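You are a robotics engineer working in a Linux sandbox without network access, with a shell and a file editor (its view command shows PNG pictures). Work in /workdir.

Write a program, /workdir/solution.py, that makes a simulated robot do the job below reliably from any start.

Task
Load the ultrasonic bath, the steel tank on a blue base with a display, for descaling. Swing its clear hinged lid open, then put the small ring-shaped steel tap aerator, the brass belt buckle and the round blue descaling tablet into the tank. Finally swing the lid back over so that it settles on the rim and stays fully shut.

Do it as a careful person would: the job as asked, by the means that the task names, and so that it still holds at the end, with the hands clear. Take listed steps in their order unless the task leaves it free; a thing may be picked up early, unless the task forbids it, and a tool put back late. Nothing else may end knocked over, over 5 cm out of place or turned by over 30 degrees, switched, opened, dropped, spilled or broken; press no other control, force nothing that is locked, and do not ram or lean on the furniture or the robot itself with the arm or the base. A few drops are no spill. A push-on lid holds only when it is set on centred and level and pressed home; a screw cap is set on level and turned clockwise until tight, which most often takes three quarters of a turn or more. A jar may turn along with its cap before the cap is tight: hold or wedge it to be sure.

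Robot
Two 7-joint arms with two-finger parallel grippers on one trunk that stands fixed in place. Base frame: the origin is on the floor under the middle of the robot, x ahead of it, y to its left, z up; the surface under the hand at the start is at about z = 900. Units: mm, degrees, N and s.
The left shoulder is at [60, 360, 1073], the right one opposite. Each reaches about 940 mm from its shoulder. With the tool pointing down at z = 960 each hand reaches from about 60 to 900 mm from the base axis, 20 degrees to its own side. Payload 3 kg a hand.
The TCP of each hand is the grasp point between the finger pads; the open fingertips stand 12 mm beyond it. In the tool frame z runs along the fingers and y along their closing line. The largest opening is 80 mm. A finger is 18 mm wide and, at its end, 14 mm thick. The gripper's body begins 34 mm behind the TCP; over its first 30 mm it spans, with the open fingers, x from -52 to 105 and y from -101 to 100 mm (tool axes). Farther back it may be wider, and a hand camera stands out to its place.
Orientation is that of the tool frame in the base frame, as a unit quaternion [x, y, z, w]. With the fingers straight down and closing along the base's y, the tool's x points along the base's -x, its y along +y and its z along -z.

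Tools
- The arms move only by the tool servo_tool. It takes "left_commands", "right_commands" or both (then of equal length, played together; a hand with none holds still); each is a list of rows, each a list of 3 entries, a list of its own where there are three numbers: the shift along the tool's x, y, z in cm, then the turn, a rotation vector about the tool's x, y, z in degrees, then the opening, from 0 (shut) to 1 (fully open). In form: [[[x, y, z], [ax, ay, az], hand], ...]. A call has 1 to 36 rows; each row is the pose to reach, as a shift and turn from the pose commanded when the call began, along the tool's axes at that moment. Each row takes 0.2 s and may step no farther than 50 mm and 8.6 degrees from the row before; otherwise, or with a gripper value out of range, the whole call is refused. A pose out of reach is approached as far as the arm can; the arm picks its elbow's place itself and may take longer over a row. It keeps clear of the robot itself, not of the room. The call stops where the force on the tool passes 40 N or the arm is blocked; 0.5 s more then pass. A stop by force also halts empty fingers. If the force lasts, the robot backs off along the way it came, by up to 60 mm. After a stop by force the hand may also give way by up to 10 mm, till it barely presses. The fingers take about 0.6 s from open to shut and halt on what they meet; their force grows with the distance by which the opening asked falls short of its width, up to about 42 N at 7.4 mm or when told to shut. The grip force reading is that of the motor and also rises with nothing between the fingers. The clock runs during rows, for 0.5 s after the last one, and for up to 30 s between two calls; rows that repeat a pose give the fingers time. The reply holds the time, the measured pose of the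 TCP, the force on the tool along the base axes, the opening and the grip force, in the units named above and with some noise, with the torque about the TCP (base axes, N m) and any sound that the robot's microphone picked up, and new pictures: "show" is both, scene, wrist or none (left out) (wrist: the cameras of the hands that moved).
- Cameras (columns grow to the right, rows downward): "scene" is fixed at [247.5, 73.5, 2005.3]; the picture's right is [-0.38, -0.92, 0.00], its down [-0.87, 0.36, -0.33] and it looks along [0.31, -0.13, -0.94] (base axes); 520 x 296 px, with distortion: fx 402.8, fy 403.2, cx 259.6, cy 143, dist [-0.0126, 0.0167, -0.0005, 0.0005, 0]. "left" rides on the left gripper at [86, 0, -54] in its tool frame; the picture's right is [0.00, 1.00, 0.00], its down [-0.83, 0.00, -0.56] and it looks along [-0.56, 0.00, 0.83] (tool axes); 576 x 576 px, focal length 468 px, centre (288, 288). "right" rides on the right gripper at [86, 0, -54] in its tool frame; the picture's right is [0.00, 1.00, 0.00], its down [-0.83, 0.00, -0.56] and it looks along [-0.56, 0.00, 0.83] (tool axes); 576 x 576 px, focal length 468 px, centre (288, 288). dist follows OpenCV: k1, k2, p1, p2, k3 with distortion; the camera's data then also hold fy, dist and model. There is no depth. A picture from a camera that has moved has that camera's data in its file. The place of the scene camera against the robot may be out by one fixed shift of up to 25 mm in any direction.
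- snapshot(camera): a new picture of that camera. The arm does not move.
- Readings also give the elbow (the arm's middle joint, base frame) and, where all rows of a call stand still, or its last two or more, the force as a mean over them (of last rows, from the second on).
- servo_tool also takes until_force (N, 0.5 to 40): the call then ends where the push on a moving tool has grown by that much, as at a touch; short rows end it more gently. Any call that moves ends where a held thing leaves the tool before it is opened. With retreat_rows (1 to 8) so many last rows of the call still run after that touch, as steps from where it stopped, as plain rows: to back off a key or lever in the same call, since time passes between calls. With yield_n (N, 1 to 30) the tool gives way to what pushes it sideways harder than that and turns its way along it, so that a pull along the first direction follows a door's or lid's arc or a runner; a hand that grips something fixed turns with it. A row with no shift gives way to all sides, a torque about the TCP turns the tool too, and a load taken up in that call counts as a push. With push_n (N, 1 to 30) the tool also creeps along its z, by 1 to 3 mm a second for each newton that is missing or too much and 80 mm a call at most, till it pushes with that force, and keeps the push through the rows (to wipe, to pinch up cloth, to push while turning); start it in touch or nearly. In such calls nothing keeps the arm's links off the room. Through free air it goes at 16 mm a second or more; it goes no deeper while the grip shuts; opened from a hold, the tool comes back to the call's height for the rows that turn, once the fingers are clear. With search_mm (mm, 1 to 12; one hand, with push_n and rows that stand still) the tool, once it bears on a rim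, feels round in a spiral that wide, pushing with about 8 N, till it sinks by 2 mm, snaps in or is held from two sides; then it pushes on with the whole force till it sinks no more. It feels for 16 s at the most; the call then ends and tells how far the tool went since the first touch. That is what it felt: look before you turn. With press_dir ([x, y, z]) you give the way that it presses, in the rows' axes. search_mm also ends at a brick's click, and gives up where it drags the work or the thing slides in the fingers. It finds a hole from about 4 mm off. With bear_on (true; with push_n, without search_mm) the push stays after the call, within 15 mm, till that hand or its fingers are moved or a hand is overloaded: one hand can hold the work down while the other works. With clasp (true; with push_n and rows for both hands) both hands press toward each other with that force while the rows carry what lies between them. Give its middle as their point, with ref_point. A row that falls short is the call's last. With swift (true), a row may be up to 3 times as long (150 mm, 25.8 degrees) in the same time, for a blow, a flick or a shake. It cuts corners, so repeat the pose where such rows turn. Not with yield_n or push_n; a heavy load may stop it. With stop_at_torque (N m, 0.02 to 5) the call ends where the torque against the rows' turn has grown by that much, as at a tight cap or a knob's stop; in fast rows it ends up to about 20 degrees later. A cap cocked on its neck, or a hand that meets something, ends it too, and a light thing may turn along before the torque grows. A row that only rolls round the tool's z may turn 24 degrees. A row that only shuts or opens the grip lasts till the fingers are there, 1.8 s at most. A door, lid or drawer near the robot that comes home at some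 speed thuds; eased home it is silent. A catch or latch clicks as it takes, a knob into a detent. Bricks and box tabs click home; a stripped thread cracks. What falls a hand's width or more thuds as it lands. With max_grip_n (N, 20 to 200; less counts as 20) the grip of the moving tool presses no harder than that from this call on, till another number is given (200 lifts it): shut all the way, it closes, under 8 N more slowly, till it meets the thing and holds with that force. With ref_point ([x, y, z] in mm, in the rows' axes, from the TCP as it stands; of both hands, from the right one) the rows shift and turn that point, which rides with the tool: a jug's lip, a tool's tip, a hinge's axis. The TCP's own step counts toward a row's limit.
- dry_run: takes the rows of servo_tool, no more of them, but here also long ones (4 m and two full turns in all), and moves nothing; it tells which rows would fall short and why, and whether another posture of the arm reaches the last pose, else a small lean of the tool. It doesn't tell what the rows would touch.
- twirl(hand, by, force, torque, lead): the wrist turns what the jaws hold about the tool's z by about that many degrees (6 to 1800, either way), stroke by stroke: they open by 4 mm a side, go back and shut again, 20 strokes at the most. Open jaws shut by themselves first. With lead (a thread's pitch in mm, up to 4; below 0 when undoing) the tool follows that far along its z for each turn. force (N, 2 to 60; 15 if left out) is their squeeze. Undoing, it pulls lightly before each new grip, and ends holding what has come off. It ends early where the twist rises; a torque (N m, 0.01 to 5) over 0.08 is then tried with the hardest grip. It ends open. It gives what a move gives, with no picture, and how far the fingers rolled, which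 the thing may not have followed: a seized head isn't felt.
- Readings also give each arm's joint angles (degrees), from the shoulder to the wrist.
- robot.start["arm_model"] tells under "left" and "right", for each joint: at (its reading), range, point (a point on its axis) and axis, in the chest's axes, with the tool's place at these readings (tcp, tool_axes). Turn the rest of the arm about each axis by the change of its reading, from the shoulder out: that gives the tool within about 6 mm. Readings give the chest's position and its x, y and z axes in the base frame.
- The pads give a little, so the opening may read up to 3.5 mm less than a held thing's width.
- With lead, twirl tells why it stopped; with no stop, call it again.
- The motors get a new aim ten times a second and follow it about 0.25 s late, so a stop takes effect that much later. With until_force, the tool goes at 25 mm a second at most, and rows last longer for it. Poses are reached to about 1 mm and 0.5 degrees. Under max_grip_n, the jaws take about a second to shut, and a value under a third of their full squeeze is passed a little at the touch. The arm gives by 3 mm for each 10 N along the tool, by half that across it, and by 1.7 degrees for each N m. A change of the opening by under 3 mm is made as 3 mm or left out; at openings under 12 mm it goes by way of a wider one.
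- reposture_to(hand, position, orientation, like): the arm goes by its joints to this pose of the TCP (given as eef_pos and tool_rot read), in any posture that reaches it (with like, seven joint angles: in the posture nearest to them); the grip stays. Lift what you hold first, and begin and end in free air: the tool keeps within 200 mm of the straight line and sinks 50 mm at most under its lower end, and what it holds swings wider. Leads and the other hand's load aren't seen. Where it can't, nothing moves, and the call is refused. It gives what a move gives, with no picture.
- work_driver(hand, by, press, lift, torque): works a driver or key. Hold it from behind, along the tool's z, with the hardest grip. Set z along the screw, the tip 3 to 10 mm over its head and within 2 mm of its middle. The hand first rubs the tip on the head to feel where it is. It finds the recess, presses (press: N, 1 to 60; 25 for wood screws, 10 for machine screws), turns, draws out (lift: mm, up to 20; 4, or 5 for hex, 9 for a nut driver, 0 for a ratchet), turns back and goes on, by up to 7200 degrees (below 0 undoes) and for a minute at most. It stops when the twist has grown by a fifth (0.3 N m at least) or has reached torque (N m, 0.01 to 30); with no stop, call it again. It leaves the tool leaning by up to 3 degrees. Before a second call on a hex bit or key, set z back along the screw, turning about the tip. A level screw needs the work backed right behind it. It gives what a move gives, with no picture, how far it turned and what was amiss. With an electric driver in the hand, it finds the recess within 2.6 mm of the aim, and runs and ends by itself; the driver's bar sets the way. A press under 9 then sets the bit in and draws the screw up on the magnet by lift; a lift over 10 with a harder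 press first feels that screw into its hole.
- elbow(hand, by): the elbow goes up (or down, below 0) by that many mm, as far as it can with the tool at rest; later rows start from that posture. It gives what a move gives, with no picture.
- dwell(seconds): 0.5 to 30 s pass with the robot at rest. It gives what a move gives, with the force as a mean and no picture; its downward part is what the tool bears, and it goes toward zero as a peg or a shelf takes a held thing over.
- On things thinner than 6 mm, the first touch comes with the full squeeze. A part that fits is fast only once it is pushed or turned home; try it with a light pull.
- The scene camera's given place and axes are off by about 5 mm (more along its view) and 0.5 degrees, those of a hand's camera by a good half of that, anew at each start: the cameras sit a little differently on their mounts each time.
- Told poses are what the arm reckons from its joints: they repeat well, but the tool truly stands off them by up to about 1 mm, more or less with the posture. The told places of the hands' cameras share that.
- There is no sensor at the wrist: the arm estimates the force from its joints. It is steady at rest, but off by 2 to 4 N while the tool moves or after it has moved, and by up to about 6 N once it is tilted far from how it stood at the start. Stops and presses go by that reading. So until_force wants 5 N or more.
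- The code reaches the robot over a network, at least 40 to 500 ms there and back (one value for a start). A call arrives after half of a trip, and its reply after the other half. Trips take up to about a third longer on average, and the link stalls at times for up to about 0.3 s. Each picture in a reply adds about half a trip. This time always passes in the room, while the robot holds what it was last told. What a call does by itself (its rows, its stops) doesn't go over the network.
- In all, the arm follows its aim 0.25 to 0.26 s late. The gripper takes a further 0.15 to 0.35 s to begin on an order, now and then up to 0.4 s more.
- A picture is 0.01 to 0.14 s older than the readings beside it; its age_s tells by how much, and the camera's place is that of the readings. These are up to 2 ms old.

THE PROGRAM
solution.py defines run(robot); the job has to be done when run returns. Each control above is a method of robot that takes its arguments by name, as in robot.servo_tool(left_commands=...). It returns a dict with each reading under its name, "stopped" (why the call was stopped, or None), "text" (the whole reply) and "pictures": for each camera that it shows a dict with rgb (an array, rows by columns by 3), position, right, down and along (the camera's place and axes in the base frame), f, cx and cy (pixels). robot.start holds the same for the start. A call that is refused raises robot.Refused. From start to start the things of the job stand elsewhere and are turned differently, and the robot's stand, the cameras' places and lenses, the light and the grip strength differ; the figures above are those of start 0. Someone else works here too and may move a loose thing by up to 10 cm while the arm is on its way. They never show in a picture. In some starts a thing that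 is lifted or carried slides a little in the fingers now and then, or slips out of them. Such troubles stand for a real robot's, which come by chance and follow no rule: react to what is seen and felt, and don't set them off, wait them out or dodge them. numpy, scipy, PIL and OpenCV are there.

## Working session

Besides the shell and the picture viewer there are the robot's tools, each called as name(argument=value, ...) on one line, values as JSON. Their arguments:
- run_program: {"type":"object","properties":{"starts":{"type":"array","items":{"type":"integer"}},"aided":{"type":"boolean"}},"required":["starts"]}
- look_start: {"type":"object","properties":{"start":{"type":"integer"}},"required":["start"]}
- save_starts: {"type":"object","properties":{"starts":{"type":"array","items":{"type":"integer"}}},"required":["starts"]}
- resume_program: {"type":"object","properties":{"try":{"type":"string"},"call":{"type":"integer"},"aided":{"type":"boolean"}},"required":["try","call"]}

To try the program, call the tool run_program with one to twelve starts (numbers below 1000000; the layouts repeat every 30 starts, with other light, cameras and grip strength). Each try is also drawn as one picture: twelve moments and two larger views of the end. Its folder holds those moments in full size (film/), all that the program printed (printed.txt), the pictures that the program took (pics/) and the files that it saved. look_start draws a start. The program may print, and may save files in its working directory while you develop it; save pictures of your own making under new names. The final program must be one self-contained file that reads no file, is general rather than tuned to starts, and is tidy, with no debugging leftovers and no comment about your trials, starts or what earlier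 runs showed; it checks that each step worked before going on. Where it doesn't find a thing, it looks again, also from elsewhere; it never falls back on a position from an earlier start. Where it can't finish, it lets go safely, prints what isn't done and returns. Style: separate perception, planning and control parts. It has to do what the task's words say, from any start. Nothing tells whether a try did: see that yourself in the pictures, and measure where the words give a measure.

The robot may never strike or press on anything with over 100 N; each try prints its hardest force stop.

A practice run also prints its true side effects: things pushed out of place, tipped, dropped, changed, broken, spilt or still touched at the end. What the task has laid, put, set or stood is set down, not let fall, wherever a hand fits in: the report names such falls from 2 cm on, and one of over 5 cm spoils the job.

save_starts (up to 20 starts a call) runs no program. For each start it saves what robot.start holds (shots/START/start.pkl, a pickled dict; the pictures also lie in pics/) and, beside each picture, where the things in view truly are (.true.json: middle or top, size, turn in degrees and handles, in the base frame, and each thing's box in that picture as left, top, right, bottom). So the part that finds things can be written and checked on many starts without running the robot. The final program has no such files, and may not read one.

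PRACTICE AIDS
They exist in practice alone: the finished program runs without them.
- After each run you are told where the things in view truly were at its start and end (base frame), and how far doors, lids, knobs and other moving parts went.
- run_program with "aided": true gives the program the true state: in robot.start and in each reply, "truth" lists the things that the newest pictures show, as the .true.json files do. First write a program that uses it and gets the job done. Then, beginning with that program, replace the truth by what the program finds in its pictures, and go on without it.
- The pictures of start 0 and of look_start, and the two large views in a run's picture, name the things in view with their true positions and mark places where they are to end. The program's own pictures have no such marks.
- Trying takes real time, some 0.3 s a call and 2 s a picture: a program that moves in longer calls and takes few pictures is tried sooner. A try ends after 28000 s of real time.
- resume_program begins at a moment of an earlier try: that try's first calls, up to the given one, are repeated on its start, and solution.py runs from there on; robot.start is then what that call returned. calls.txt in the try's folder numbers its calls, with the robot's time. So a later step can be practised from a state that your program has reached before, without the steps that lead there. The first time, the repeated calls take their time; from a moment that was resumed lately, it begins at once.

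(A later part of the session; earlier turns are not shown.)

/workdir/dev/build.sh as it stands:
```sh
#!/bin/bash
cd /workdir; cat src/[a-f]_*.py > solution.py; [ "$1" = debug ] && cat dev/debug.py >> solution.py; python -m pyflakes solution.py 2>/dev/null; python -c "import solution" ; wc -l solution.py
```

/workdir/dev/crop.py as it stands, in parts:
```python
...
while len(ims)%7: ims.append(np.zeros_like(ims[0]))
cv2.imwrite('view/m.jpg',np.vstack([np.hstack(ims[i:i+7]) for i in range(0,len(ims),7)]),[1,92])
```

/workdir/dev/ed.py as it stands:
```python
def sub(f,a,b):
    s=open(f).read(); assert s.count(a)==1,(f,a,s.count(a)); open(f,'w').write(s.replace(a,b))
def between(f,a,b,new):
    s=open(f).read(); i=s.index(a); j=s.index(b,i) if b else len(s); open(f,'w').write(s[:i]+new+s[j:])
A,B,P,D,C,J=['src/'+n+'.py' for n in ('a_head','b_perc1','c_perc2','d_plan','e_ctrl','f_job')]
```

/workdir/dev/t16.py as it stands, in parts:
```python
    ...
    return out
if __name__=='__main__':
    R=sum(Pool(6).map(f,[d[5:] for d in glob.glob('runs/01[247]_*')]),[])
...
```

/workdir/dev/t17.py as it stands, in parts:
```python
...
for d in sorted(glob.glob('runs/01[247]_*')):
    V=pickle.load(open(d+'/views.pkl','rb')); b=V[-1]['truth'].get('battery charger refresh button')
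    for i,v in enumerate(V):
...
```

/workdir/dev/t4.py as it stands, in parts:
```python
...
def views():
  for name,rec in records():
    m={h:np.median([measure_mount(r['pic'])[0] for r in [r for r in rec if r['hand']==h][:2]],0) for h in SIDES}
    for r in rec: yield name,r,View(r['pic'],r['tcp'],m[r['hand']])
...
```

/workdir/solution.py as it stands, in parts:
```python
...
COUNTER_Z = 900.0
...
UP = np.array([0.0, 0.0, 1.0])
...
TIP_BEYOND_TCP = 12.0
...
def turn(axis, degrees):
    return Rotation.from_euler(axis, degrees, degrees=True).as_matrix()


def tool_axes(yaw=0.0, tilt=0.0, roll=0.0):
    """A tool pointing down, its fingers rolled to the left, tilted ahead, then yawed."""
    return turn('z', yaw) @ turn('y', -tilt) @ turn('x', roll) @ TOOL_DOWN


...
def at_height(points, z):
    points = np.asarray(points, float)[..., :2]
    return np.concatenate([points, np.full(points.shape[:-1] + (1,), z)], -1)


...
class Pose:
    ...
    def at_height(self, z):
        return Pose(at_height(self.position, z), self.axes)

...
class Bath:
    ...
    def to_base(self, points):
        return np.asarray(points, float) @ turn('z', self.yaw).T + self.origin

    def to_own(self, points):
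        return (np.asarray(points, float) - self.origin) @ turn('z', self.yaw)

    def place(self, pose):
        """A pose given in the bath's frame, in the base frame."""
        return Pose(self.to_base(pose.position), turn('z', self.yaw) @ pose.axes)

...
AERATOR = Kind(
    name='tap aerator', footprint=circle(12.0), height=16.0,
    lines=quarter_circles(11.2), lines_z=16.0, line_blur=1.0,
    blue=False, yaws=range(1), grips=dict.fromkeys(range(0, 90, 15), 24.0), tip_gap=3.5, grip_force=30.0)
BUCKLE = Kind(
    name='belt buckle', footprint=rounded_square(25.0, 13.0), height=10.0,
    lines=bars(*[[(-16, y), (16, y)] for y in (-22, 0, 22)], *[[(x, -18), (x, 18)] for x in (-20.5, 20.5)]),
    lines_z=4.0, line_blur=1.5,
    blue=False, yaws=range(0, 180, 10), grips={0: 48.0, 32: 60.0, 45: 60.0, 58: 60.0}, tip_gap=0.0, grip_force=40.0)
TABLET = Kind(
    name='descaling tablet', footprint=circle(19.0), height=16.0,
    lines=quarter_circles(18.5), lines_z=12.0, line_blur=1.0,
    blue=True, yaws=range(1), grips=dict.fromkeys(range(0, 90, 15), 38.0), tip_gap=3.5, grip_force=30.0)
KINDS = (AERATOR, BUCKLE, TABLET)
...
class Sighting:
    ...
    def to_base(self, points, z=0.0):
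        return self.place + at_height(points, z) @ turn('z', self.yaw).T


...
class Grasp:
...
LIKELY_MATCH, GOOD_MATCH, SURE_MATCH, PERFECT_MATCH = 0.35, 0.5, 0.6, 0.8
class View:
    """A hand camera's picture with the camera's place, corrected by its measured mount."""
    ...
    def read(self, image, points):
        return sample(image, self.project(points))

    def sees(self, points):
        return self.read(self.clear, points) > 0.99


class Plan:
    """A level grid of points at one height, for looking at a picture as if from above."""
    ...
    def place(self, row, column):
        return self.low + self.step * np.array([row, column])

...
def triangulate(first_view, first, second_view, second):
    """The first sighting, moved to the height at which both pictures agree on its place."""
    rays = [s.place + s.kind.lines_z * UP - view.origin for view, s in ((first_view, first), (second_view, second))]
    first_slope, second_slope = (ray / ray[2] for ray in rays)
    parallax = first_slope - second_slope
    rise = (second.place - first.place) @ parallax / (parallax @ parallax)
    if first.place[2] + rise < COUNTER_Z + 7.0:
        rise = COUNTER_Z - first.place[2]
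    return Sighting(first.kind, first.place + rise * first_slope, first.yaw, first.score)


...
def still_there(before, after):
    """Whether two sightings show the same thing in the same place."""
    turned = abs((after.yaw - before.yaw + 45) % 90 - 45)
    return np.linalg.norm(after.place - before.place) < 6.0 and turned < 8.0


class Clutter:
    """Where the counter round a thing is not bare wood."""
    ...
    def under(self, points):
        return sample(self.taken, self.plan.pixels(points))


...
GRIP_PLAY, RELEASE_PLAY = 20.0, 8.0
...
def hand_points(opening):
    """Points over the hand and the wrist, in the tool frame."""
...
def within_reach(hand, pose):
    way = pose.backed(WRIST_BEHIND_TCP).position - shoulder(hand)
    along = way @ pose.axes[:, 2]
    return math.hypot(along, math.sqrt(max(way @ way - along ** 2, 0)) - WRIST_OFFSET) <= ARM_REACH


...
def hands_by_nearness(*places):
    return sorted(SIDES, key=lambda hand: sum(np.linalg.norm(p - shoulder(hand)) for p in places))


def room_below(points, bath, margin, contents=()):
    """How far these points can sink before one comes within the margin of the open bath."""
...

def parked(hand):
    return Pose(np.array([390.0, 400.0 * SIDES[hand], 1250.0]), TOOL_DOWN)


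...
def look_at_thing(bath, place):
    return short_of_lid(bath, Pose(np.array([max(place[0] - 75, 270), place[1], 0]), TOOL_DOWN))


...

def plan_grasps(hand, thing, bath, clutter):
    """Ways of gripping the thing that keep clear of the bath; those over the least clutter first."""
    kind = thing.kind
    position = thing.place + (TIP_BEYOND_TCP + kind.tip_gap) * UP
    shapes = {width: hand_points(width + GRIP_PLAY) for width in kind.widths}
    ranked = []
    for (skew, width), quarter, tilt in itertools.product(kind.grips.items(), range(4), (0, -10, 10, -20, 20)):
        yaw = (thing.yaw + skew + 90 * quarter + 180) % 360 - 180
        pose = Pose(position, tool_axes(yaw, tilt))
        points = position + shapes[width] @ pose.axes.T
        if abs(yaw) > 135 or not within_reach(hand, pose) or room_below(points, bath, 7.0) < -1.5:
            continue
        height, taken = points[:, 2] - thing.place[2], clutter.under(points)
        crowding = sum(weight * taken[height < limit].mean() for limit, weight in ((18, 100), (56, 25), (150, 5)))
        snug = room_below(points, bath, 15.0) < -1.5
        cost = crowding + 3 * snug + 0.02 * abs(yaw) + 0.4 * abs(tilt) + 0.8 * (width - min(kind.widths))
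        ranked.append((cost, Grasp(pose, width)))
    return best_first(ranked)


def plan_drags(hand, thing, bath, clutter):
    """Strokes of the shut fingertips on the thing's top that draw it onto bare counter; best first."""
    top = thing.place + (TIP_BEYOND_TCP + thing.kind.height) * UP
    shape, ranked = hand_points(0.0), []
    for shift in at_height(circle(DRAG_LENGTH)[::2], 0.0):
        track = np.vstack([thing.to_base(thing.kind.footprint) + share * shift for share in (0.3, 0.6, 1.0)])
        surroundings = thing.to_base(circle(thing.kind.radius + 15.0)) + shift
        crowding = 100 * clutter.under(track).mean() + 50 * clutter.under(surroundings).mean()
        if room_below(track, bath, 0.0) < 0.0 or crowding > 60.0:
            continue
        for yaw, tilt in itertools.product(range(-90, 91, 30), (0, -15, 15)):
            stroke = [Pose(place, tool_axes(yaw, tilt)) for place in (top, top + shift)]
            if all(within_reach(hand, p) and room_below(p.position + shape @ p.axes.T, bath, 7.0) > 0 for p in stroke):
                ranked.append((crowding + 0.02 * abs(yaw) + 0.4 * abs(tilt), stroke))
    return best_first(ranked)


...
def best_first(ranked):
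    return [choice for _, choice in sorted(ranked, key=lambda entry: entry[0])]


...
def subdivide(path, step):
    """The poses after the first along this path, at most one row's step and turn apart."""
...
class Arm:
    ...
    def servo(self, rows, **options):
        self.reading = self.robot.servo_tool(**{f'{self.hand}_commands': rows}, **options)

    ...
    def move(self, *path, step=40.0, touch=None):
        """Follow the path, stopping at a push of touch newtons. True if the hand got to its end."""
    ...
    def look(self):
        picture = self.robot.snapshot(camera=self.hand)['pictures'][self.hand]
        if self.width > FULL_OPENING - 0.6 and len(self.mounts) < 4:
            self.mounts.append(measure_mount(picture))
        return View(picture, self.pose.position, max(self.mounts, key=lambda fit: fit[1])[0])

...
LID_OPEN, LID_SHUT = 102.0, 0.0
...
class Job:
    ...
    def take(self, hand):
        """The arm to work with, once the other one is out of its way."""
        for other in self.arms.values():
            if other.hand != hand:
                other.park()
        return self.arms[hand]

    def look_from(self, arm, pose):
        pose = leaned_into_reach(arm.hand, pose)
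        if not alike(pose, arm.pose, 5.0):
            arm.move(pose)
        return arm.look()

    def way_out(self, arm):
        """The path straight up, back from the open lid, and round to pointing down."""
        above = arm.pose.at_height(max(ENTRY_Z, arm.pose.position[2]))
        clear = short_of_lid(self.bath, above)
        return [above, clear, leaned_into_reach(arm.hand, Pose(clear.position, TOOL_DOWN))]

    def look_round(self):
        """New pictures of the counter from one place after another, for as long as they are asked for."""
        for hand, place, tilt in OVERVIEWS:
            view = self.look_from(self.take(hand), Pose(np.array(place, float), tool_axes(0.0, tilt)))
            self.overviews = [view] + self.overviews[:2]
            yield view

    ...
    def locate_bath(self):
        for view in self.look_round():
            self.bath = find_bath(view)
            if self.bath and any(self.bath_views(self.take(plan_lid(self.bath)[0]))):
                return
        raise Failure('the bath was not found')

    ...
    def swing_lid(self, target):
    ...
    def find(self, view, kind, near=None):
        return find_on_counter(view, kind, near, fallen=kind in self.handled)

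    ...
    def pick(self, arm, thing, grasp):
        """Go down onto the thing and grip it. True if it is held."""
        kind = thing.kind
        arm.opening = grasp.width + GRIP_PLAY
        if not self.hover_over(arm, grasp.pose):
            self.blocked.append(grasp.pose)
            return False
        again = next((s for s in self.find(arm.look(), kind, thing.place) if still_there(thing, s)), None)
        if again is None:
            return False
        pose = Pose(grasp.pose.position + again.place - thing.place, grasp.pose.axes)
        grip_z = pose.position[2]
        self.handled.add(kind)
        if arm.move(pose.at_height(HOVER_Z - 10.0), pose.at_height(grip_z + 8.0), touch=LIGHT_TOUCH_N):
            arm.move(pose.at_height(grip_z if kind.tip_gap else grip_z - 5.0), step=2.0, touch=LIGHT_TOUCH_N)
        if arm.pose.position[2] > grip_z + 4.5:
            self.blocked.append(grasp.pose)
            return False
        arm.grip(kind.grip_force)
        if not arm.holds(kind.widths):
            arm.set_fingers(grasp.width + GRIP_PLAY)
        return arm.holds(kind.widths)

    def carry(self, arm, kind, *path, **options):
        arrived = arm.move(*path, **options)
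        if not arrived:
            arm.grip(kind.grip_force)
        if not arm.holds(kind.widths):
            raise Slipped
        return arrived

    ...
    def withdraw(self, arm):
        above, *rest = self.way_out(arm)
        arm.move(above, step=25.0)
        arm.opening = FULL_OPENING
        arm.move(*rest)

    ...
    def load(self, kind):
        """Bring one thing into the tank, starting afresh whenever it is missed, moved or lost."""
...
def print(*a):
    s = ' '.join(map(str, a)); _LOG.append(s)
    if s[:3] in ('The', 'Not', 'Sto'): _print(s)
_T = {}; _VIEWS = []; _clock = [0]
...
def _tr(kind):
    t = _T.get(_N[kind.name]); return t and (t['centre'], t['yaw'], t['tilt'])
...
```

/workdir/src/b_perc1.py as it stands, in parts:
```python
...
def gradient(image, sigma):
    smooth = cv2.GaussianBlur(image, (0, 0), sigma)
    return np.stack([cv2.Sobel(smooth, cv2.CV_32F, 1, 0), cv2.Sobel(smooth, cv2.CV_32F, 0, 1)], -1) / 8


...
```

```bash
cd /workdir && cp -r src src_v2 && cat > dev/e10.py <<'EOF'
import sys; sys.path.insert(0,'dev')
from ed import *
between(D,'def plan_grasps','def plan_drags','''def plan_grasps(hand, thing, bath, clutter):
    """Ways of gripping the thing that keep clear of the bath; those with the most room first."""
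    kind = thing.kind
    middle = thing.place + (TIP_BEYOND_TCP + kind.tip_gap) * UP
    shapes = {width: hand_points(width + GRIP_PLAY) for width in kind.widths}
    ranked = []
    for (skew, width), quarter, tilt, off_centre in itertools.product(
            kind.grips.items(), range(4), (0, -10, 10, -20, 20), (0, -4, 4)):
        yaw = (thing.yaw + skew + 90 * quarter + 180) % 360 - 180
        pose = Pose(middle + turn('z', yaw) @ (off_centre, 0, 0), tool_axes(yaw, tilt))
        points = pose.position + shapes[width] @ pose.axes.T
        if abs(yaw) > 135 or not within_reach(hand, pose) or touches(points, bath, 2.0):
            continue
        height, taken = points[:, 2] - thing.place[2], clutter.under(points)
        crowding = sum(weight * taken[height < limit].mean() for limit, weight in ((18, 100), (56, 25), (150, 5)))
        crowding += 40 * touches(points, bath, 7.0) + 3 * touches(points, bath, 15.0)
        awkwardness = 0.02 * abs(yaw) + 0.4 * abs(tilt) + 3 * abs(off_centre) + 0.8 * (width - min(kind.widths))
        ranked.append((crowding + awkwardness, Grasp(pose, width)))
    return best_first(ranked)


''')
sub(D,'def parked(','''def touches(points, bath, margin):
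    return room_below(points, bath, margin) < -1.5


def parked(''')
sub(D,'if room_below(track, bath, 0.0) < 0.0 or crowding > 60.0:','if touches(track, bath, 0.0) or crowding > 60.0:')
sub(D,'and room_below(p.position + shape @ p.axes.T, bath, 7.0) > 0 for','and not touches(p.position + shape @ p.axes.T, bath, 5.0) for')
sub(P,'''    if first.place[2] + rise < COUNTER_Z + 7.0:
        rise = COUNTER_Z - first.place[2]
    return Sighting(first.kind, first.place + rise * first_slope, first.yaw, first.score)
''','''    place = first.place + rise * first_slope
    on_counter = place[2] < COUNTER_Z + 5.0
    return Sighting(first.kind, at_height(place, COUNTER_Z) if on_counter else place, first.yaw, first.score)
''')
sub(J,'''        again = next((s for s in self.find(arm.look(), kind, thing.place) if still_there(thing, s)), None)
''','''        sightings = self.find(arm.look(), kind, thing.place) if thing.score > GOOD_MATCH else [thing]
        again = next((s for s in sightings if still_there(thing, s)), None)
''')
EOF
python dev/e10.py && cat > dev/dropdata.py <<'EOF'

# ---------------- many drops, fetched again by the true place
ATTEMPTS = 30; _left = {AERATOR: 7, BUCKLE: 4, TABLET: 3}; _tries = [0]
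def _survey(job):
    return [v for v, _ in zip(job.look_round(), range(3))] if 0 else list(itertools.islice(job.look_round(), 3))
def _loc(self, kind, near, rank):
    _tries[0] += 1
    if _tries[0] > 6: print('The GAVE UP', kind.name, _tr(kind)); return None
    rng = np.random.default_rng(len(_LOG))
    for _ in range(2):
        c, yaw, tilt = _tr(kind); c = np.array(c)
        arm = self.take(hands_by_nearness(c, self.bath.origin)[rank])
        view = self.look_from(arm, look_at_thing(self.bath, c))
        if np.linalg.norm(np.array(_tr(kind)[0]) - c) < 5: break
    z = c[2] - (kind.lines_z if tilt % 180 > 10 else kind.height / 2)
    thing = Sighting(kind, at_height(c + rng.normal(0, 1.5, 3), z if z > 905 else 900), yaw, 0.0)
    print('LOC', kind.name, _tries[0], self.bath.to_own(c), yaw, tilt)
    return arm, thing, Clutter(view, thing)
Job.locate = _loc
_put = Job.put_in_tank
def _p(self, arm, kind, deposit):
    _tries[0] = 0
    if not _left[kind]: return _put(self, arm, kind, deposit)
    _left[kind] -= 1
    rng = np.random.default_rng(len(_LOG))
    spot = Pose(self.bath.to_base((rng.uniform(-215, -150), rng.uniform(-130, 30), 230)), tool_axes(rng.uniform(-30, 30)))
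    self.carry(arm, kind, *self.way_out(arm)[:2], step=30.0)
    arm.move(Pose(spot.position + (-60, rng.uniform(-90, 90), 0), spot.axes))
    rows = arm.rows(subdivide([arm.pose, spot], 30.0)); arm.opening = arm.width + 8
    for r in rows[-3:]: r[2] = arm.opening / 80
    arm.servo(rows + [rows[-1]]); self.withdraw(arm)
    print('DROP', kind.name, len(_VIEWS)); _survey(self)
    raise Slipped
Job.put_in_tank = _p
def _work(self, undone):
    self.locate_bath(); self.swing_lid(LID_OPEN)
    for kind in KINDS:
        print('REF', kind.name, len(_VIEWS)); _survey(self); _tries[0] = 0
        self.load(kind)
Job.work = _work
EOF
dev/build.sh debug && sed -i "s/if s\[:3\] in ('The', 'Not', 'Sto'): _print(s)/if s[:3] in ('The', 'Not', 'Sto') and 'slipped' not in s: _print(s)/" solution.py && cat dev/dropdata.py >> solution.py
```

```text
1247 solution.py
```

run_program(starts=[90,96,102,95], aided=true)

```text
start 90: the program ran to its end; ended at 855 s after 462 calls; force stops 0; side effects: descaling tablet was dropped, not set down; brass belt buckle was dropped, not set down; tap aerator was dropped, not set down; picture: runs/020_start90/film.png
truly, at the start (base frame, mm): ultrasonic bath lid middle [745.0, 80.0, 1041.0], turned to -0.0 degrees (shut 0.0, open 105.0); tap aerator middle [782.0, 240.0, 908.0], turned 102.0 degrees; ultrasonic bath top [750.0, 80.0, 954.0], turned -90.0 degrees; brass belt buckle middle [561.0, 100.0, 904.0], turned -70.0 degrees; descaling tablet middle [415.0, -225.0, 908.0], turned 170.0 degrees
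truly, at the end (base frame, mm): ultrasonic bath lid middle [838.0, 80.0, 1126.0], turned to 101.7 degrees (shut 0.0, open 105.0); tap aerator middle [614.0, 35.0, 908.0], turned 57.0 degrees; ultrasonic bath top [751.0, 80.0, 954.0], turned -90.0 degrees; brass belt buckle middle [733.0, 45.0, 958.0], turned -31.0 degrees; descaling tablet middle [752.0, 137.0, 962.0], turned -44.0 degrees; wind-up torch crank middle [567.0, -558.0, 966.0], turned to 0.0 degrees (shut 0.0, open 360.0); sponge middle [550.0, 350.0, 916.0]; battery tester button middle [576.0, -334.0, 927.0], slid to -0.0 (shut 0.0, open 3.0); nail brush middle [510.0, 560.0, 917.0], turned -75.0 degrees; wind-up torch switch switch middle [609.0, -501.0, 941.0], turned to -0.0 degrees (shut 0.0, open 20.0); battery tester middle [610.0, -360.0, 919.0], turned -90.0 degrees; wind-up torch middle [601.0, -535.0, 920.0], turned -104.0 degrees; battery charger refresh button middle [575.0, -200.0, 925.0], slid to -0.0 (shut 0.0, open 3.0); yellow duster middle [387.0, 118.0, 901.0], its own corners [[256.0, 235.0, 901.0], [268.0, -4.0, 901.0], [510.0, 6.0, 901.0], [498.0, 245.0, 901.0]], 100% lying open
truly, parts that move: ultrasonic bath lid turns from 0 (shut) to 105 (open) degrees: -0 at the start, -0 to 101.7 on the way, 101.7 at the end; battery charger refresh button slides from 0 (shut) to 3 (open) mm: -0 at the start, -0 to -0 on the way, -0 at the end; battery tester button slides from 0 (shut) to 3 (open) mm: -0 at the start, -0 to -0 on the way, -0 at the end; wind-up torch switch switch turns from 0 (shut) to 20 (open) degrees: -0 at the start, -0 to -0 on the way, -0 at the end; ultrasonic bath time button slides from 0 (shut) to 3 (open) mm: -0 at the start, -0 to -0 on the way, -0 at the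 end; ultrasonic bath start button slides from 0 (shut) to 3 (open) mm: -0 at the start, -0 to -0 on the way, -0 at the end; crank washer crank turns from 0 (shut) to 360 (open) degrees: 0 at the start, 0 to 0 on the way, 0 at the end; wind-up torch crank turns from 0 (shut) to 360 (open) degrees: 0 at the start, 0 to 0 on the way, 0 at the end
The GAVE UP tap aerator ([615.0, 34.0, 908.0], 57.0, 180)
Not done, or not seen to be: open the lid, put in the tap aerator, put in the belt buckle, put in the descaling tablet, shut the lid.

start 96: the program ran to its end; ended at 1051 s after 455 calls; force stops 0; side effects: brass belt buckle was dropped, not set down; descaling tablet was dropped, not set down; tap aerator was dropped, not set down; picture: runs/020_start96/film.png
truly, at the start (base frame, mm): ultrasonic bath lid middle [695.0, 30.0, 1041.0], turned to -0.0 degrees (shut 0.0, open 105.0); tap aerator middle [534.0, 155.0, 908.0], turned 80.0 degrees; ultrasonic bath top [700.0, 30.0, 954.0], turned -90.0 degrees; brass belt buckle middle [533.0, 67.0, 904.0], turned 74.0 degrees; descaling tablet middle [460.0, -178.0, 908.0], turned -52.0 degrees
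truly, at the end (base frame, mm): ultrasonic bath lid middle [789.0, 28.0, 1126.0], turned to 101.8 degrees (shut 0.0, open 105.0); tap aerator middle [680.0, 83.0, 965.0], turned 89.0 degrees; ultrasonic bath top [701.0, 29.0, 954.0], turned -91.0 degrees; brass belt buckle middle [687.0, -17.0, 958.0], turned -177.0 degrees; descaling tablet middle [705.0, 61.0, 962.0], turned -16.0 degrees; battery tester button middle [526.0, -384.0, 927.0], slid to -0.0 (shut 0.0, open 3.0); nail brush middle [460.0, 510.0, 917.0], turned -75.0 degrees; sponge middle [500.0, 300.0, 916.0]; wind-up torch crank middle [518.0, -608.0, 966.0], turned to 0.0 degrees (shut 0.0, open 360.0); battery tester middle [560.0, -410.0, 919.0], turned -90.0 degrees; battery charger refresh button middle [525.0, -250.0, 925.0], slid to -0.0 (shut 0.0, open 3.0); wind-up torch switch switch middle [559.0, -551.0, 941.0], turned to -0.0 degrees (shut 0.0, open 20.0); wind-up torch middle [551.0, -585.0, 920.0], turned -104.0 degrees; battery charger middle [580.0, -250.0, 918.0], turned -90.0 degrees; yellow sponge middle [640.0, 510.0, 916.0]
truly, parts that move: ultrasonic bath lid turns from 0 (shut) to 105 (open) degrees: -0 at the start, -0 to 101.8 on the way, 101.8 at the end; battery charger refresh button slides from 0 (shut) to 3 (open) mm: -0 at the start, -0 to -0 on the way, -0 at the end; battery tester button slides from 0 (shut) to 3 (open) mm: -0 at the start, -0 to -0 on the way, -0 at the end; wind-up torch crank turns from 0 (shut) to 360 (open) degrees: 0 at the start, 0 to 0 on the way, 0 at the end; wind-up torch switch switch turns from 0 (shut) to 20 (open) degrees: -0 at the start, -0 to -0 on the way, -0 at the end; ultrasonic bath time button slides from 0 (shut) to 3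 (open) mm: -0 at the start, -0 to -0 on the way, -0 at the end; ultrasonic bath start button slides from 0 (shut) to 3 (open) mm: -0 at the start, -0 to -0 on the way, -0 at the end; left top drawer slides from 0 (shut) to 380 (open) mm: 0 at the start, 0 to 0 on the way, 0 at the end
Not done, or not seen to be: open the lid, put in the tap aerator, put in the belt buckle, put in the descaling tablet, shut the lid.

start 102: the program ran to its end; ended at 997 s after 482 calls; force stops 1, the hardest at 40 N; side effects: tap aerator was dropped, not set down; brass belt buckle was dropped, not set down; picture: runs/020_start102/film.png
truly, at the start (base frame, mm): ultrasonic bath lid middle [745.0, -20.0, 1041.0], turned to -0.0 degrees (shut 0.0, open 105.0); tap aerator middle [598.0, 126.0, 908.0], turned 140.0 degrees; ultrasonic bath top [750.0, -20.0, 954.0], turned -90.0 degrees; brass belt buckle middle [378.0, -148.0, 904.0], turned -151.0 degrees; descaling tablet middle [463.0, -251.0, 908.0], turned -139.0 degrees
truly, at the end (base frame, mm): ultrasonic bath lid middle [841.0, -23.0, 1126.0], turned to 102.3 degrees (shut 0.0, open 105.0); tap aerator middle [726.0, 34.0, 962.0], turned 72.0 degrees; ultrasonic bath top [752.0, -22.0, 954.0], turned -91.0 degrees; brass belt buckle middle [717.0, -55.0, 958.0], turned -91.0 degrees; descaling tablet middle [756.0, 10.0, 962.0], turned -137.0 degrees; battery tester button middle [576.0, -434.0, 927.0], slid to -0.0 (shut 0.0, open 3.0); battery charger refresh button middle [575.0, -300.0, 925.0], slid to -0.0 (shut 0.0, open 3.0); sponge middle [550.0, 250.0, 916.0]; battery tester middle [610.0, -460.0, 919.0], turned -90.0 degrees; wind-up torch crank middle [567.0, -658.0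, 966.0], turned to 0.0 degrees (shut 0.0, open 360.0); battery charger middle [630.0, -300.0, 918.0], turned -90.0 degrees; wind-up torch switch switch middle [609.0, -601.0, 941.0], turned to -0.0 degrees (shut 0.0, open 20.0)
truly, parts that move: ultrasonic bath lid turns from 0 (shut) to 105 (open) degrees: -0 at the start, -0 to 102.3 on the way, 102.3 at the end; battery charger refresh button slides from 0 (shut) to 3 (open) mm: -0 at the start, -0 to -0 on the way, -0 at the end; ultrasonic bath time button slides from 0 (shut) to 3 (open) mm: -0 at the start, -0 to -0 on the way, -0 at the end; ultrasonic bath start button slides from 0 (shut) to 3 (open) mm: -0 at the start, -0 to -0 on the way, -0 at the end; crank washer crank turns from 0 (shut) to 360 (open) degrees: 0 at the start, 0 to 0 on the way, 0 at the end; battery tester button slides from 0 (shut) to 3 (open) mm: -0 at the start, -0 to -0 on the way, -0 at the end; left top drawer slides from 0 (shut) to 380 (open) mm: 0 at the start, 0 to 0 on the way, 0 at the end; left second drawer slides from 0 (shut) to 380 (open) mm: 0 at the start, 0 to 0 on the way, 0 at the end
Not done, or not seen to be: open the lid, put in the tap aerator, put in the belt buckle, put in the descaling tablet, shut the lid.

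start 95: the program ran to its end; ended at 932 s after 464 calls; force stops 0; side effects: tap aerator was dropped, not set down; brass belt buckle was dropped, not set down; picture: runs/020_start95/film.png
truly, at the start (base frame, mm): ultrasonic bath lid middle [795.0, -20.0, 1041.0], turned to -0.0 degrees (shut 0.0, open 105.0); tap aerator middle [585.0, 92.0, 908.0], turned 170.0 degrees; brass belt buckle middle [604.0, 9.0, 904.0], turned -46.0 degrees; descaling tablet middle [533.0, -333.0, 908.0], turned 86.0 degrees; sponge middle [600.0, 250.0, 916.0]
truly, at the end (base frame, mm): ultrasonic bath lid middle [888.0, -17.0, 1126.0], turned to 101.0 degrees (shut 0.0, open 105.0); tap aerator middle [776.0, 39.0, 962.0], turned 120.0 degrees; ultrasonic bath top [801.0, -18.0, 954.0], turned -90.0 degrees; brass belt buckle middle [779.0, -65.0, 958.0], turned 90.0 degrees; descaling tablet middle [806.0, 18.0, 962.0], turned 61.0 degrees; nail brush middle [560.0, 460.0, 917.0], turned -75.0 degrees; battery tester button middle [626.0, -434.0, 927.0], slid to -0.0 (shut 0.0, open 3.0); battery charger refresh button middle [625.0, -300.0, 925.0], slid to -0.0 (shut 0.0, open 3.0); sponge middle [600.0, 250.0, 916.0]; battery tester middle [660.0, -460.0, 919.0], turned -90.0 degrees; wind-up torch crank middle [617.0, -658.0, 966.0], turned to 0.0 degrees (shut 0.0, open 360.0)
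truly, parts that move: ultrasonic bath lid turns from 0 (shut) to 105 (open) degrees: -0 at the start, -0 to 101 on the way, 101 at the end; battery tester button slides from 0 (shut) to 3 (open) mm: -0 at the start, -0 to -0 on the way, -0 at the end; battery charger refresh button slides from 0 (shut) to 3 (open) mm: -0 at the start, -0 to -0 on the way, -0 at the end; ultrasonic bath start button slides from 0 (shut) to 3 (open) mm: -0 at the start, -0 to -0 on the way, -0 at the end; ultrasonic bath time button slides from 0 (shut) to 3 (open) mm: -0 at the start, -0 to -0 on the way, -0 at the end; left top drawer slides from 0 (shut) to 380 (open) mm: 0 at the start, 0 to 0 on the way, 0 at the end; tea towel holder bottom arm turns from 0 (shut) to 80 (open) degrees: 8 at the start, 8 to 8 on the way, 8 at the end; crank washer crank turns from 0 (shut) to 360 (open) degrees: 0 at the start, 0 to 0 on the way, 0 at the end
Not done, or not seen to be: open the lid, put in the tap aerator, put in the belt buckle, put in the descaling tablet, shut the lid.
```

```bash
cd /workdir && for s in 90 96 102 95; do echo == $s; grep -h "^LOC\|^DROP\|plan_drags\|GAVE" runs/020_start$s/log.txt | sed 's/tap aerator/A/; s/belt buckle/B/; s/descaling tablet/T/; s/plan_drags ([0-9.]*s): /drag/; s/array//g' | awk '/^DROP/{printf "\n"; next} {printf "%s | ", $0}' | sed 's/LOC //g; s/  */ /g' | cut -c1-330; echo; done; ls runs/020_start90
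```

```text
== 90
A 1 [ 32.9 159.7 8. ] 102.0 0 | 
A 1 [-230.1 140.1 11. ] 72.0 90 | 
A 1 [-200.9 51.2 11. ] 71.0 90 | 
A 1 [-139.8 42.3 11. ] -155.0 90 | 
A 1 [-247.7 -32.9 13. ] -178.0 90 | 
A 1 [-189.7 -16.8 12. ] 113.0 90 | A 2 [-189.7 -16.8 12. ] 113.0 90 | A 3 [-189.7 -16.8 12. ] 113.0 90 | drag(128, (([55., 0., 0.]), ([ 0., -0., 0.]))) | A 4 [-171.7 -13.7 8. ] 58.0 180 | A 5 [-171.7 -13.7 8. ] 58.0 180 | A 6 [-171.7 -13.7 8. ] 58.0 180 | drag(89, (([ 42.1, -35.4, 0. ]), ([ 0., -0., 0.]))) | The GAVE UP A ([615.
B 1 [-203.7 -2.8 4. ] -121.0 0 | 
B 1 [-185.8 26.2 4. ] -102.0 0 | 
B 1 [-193.6 -73.8 20. ] -61.0 0 | 
B 1 [-148.7 -17.7 10. ] -34.0 158 | B 2 [-148.7 -17.7 10. ] -34.0 158 | drag(48, (([-27.5, 47.6, 0. ]), ([ 0., -0., 0.]))) | B 3 [-165.8 7.3 4. ] -39.0 175 | T 1 [-334.1 -306.7 8. ] 170.0 0 | 
T 1 [-199.9 -84.9 24. ] 167.0 0 | 
T 1 [-198.8 17.1 8. ] -110.0 0 | 
T 1 [-232.9 -42.9 9. ] -59.0 3 | 

== 96
A 1 [-166. 125.2 8. ] 80.0 0 | 
A 1 [-267.5 -65. 10. ] 18.0 180 | 
A 1 [-151.9 94.3 11. ] 164.0 90 | 
A 1 [-321.7 -10.1 12. ] 150.0 90 | 
A 1 [-225.7 21.1 11. ] 75.0 90 | 
A 1 [-209.6 -28.9 11. ] 74.0 90 | 
A 1 [-127.7 21.3 8. ] -163.0 180 | 
A 1 [-349.4 -138.2 11. ] 21.0 90 | B 1 [-168. 36. 4.] 74.0 0 | 
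B 1 [-199.4 -147.5 4. ] 77.0 0 | 
B 1 [-235.3 -15. 5. ] -12.0 3 | 
B 1 [-239.3 -16. 5. ] 0.0 3 | 
B 1 [-222.8 -120.8 12. ] -132.0 25 | T 1 [-239.2 -209.6 8. ] -52.0 0 | 
T 1 [-251.2 -24.7 10. ] -49.0 0 | 
T 1 [-205.6 -86.2 24. ] 51.0 0 | 
T 1 [-278.9 -58. 10. ] -4.0 180 | 

== 102
A 1 [-155. 146.2 8. ] 140.0 0 | 
A 1 [-295.5 78.3 9. ] -99.0 179 | 
A 1 [-221.8 -34.2 8. ] -137.0 180 | A 2 [-221.8 -34.2 8. ] -137.0 180 | 
A 1 [-318.1 -142.8 8. ] 88.0 180 | 
A 1 [-326.3 -107.9 8. ] 64.0 0 | 
A 1 [-228.9 -22.2 8. ] -19.0 0 | A 2 [-228.9 -22.2 8. ] -19.0 0 | drag(111, (([42.1, 35.4, 0. ]), ([ 0., -0., 0.]))) | A 3 [-192. 5. 8.] -12.0 0 | 
A 1 [-200.5 -83.1 24. ] 30.0 0 | 
A 1 [-207.5 -71.1 24. ] 129.0 0 | B 1 [-373.3 -132.1 4. ] -151.0 0 | 
B 1 [-224.8 -8. 5. ] -103.0 2 | 
B 1 [-243.7 -11.4 5. ] -96.0 3 | 
B 1 [-201.1 -91.6 20. ] -11.0 175 | 
B 1 [-270.5 -121. 4. ] -41.0 0 | T 1 [-286.1 -234.7 8. ] -139.0 0 | 
T 1 [-213.9 -107.1 24. ] -176.0 0 | 
T 1 [-207.1 -4. 8. ] -81.0 0 | 
T 1 [-271.3 -86.4 9. ] -11.0 3 | T 2 [-271.3 -86.4 9. ] -11.0 3 | 

== 95
A 1 [-214. 110.9 8. ] 170.0 0 | 
A 1 [-191.2 39.9 12. ] 154.0 26 | A 2 [-191.2 39.9 12. ] 154.0 26 | 
A 1 [ -59.9 -162.6 11. ] 135.0 90 | 
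A 1 [-173. -201.2 8. ] 86.0 0 | 
A 1 [-257.5 -27.9 10. ] -59.0 180 | 
A 1 [-225.3 15. 11. ] 40.0 90 | 
A 1 [-210.6 -81.1 24. ] -9.0 0 | 
A 1 [-202.3 8.9 8. ] 96.0 0 | B 1 [-176.7 -152.7 4. ] -7.0 0 | 
B 1 [-213.3 29.8 4. ] -97.0 0 | 
B 1 [-173.5 18.3 4. ] -88.0 0 | 
B 1 [-326. -19.7 5. ] -69.0 176 | 
B 1 [-242.1 44.2 5. ] 0.0 176 | T 1 [-271.9 -312.5 8. ] 86.0 0 | 
T 1 [-201.7 10. 8. ] 3.0 0 | 
T 1 [-180.5 42.9 8. ] -15.0 0 | 
T 1 [-189.4 -94.1 24. ] -3.0 0 | 

calls.txt
film
film.png
log.txt
pics
printed.txt
solution.py
views.pkl
```

```bash
cd /workdir && dev/build.sh >/dev/null && cat > dev/t18.py <<'EOF'
import sys,pickle,glob,re,cv2; sys.path.insert(0,'.')
import solution as S, numpy as np
from solution import *
np.set_printoptions(precision=1,suppress=True,linewidth=200)
N={'tap aerator': 'tap aerator', 'belt buckle': 'brass belt buckle', 'descaling tablet': 'descaling tablet'}
K={k.name:k for k in KINDS}
def cases(pat='runs/020_*'):
    for d in sorted(glob.glob(pat)):
        V=pickle.load(open(d+'/views.pkl','rb')); ref=None
        W=lambda i: View(V[i]['pic'],V[i]['tcp'],V[i]['mount'])
        for l in open(d+'/log.txt'):
            m=re.match(r'(REF|DROP) (.*) (\d+)',l)
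            if not m: continue
            i=int(m[3])
            if m[1]=='REF': ref=ref or [W(i+j) for j in range(3)]
            else: yield d[-3:],i,K[m[2]],ref,[W(i+j) for j in range(3)],V[i+3]['truth'][N[m[2]]],W(i+3)
def change(before,after,plan):
    old,new=(cv2.GaussianBlur(v.read(v.log,plan.points),(0,0),1.0) for v in (before,after))
    seen=cv2.erode((before.sees(plan.points)&after.sees(plan.points)).astype(np.uint8),np.ones((9,9)))>0
    new-=np.median((new-old)[seen],axis=0)
    k=np.ones((3,3))
    return np.maximum(new-cv2.dilate(old,k),cv2.erode(old,k)-new).max(-1)*seen,old,new
if __name__=='__main__':
    ims=[]
    for n,(d,i,k,ref,new,t,close) in enumerate(cases()):
        if n not in (2,5,9,11,13,17,22,27,28,41): continue
        c=np.array(t['centre']); plan=Plan(c[:2]-60,c[:2]+60,900+k.lines_z,1.0); col=[]
        for j in (0,1,2):
            ch,o,w=change(ref[j],new[j],plan)
            col+= [(np.exp(w)-8).clip(0,255)[...,::-1],np.dstack([(ch>.2)*255,(ch>.1)*255,(ch*400).clip(0,255)])]
        ims.append(np.vstack([a[::-1,::-1] for a in col]))
    cv2.imwrite('view/m.jpg',np.hstack(ims).astype(np.uint8))
EOF
python dev/t18.py
```

```text
(no output)
```

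View /workdir/view/m.jpg

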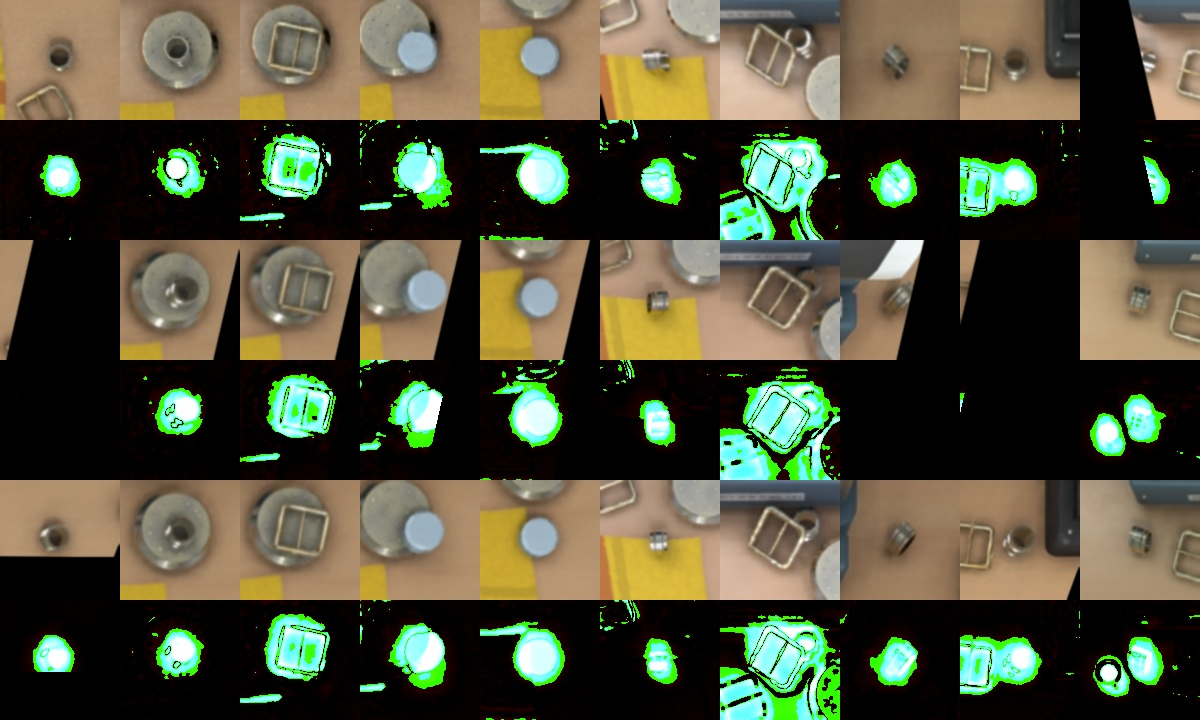

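```bash
cd /workdir && cat > dev/t19.py <<'EOF'
import sys; sys.path.insert(0,'dev')
from t18 import *
def sharp(view,plan):
    c=view.read(view.log,plan.points)
    return np.max([np.linalg.norm(gradient(c[...,k],0.8),axis=-1) for k in range(3)],0)
def fresh(before,after,plan):
    old,new=sharp(before,plan),sharp(after,plan)
    seen=cv2.erode((before.sees(plan.points)&after.sees(plan.points)).astype(np.uint8),np.ones((9,9)))
    return (new-1.5*cv2.dilate(old,np.ones((3,3))))*seen
if __name__=='__main__':
    ims=[]
    for n,(d,i,k,ref,new,t,close) in enumerate(cases()):
        if n not in (2,5,9,11,13,17,22,27,28,41): continue
        c=np.array(t['centre']); plan=Plan(c[:2]-60,c[:2]+60,900+k.lines_z,1.0); col=[]
        for j in (0,1,2):
            ch=fresh(ref[j],new[j],plan)
            col+= [np.dstack([(ch>.08)*255,(ch>.04)*255,(ch*2000).clip(0,255)])]
        ims.append(np.vstack([a[::-1,::-1] for a in col]))
    cv2.imwrite('view/m.jpg',np.hstack(ims).astype(np.uint8))
EOF
python dev/t19.py
```

```text
(no output)
```

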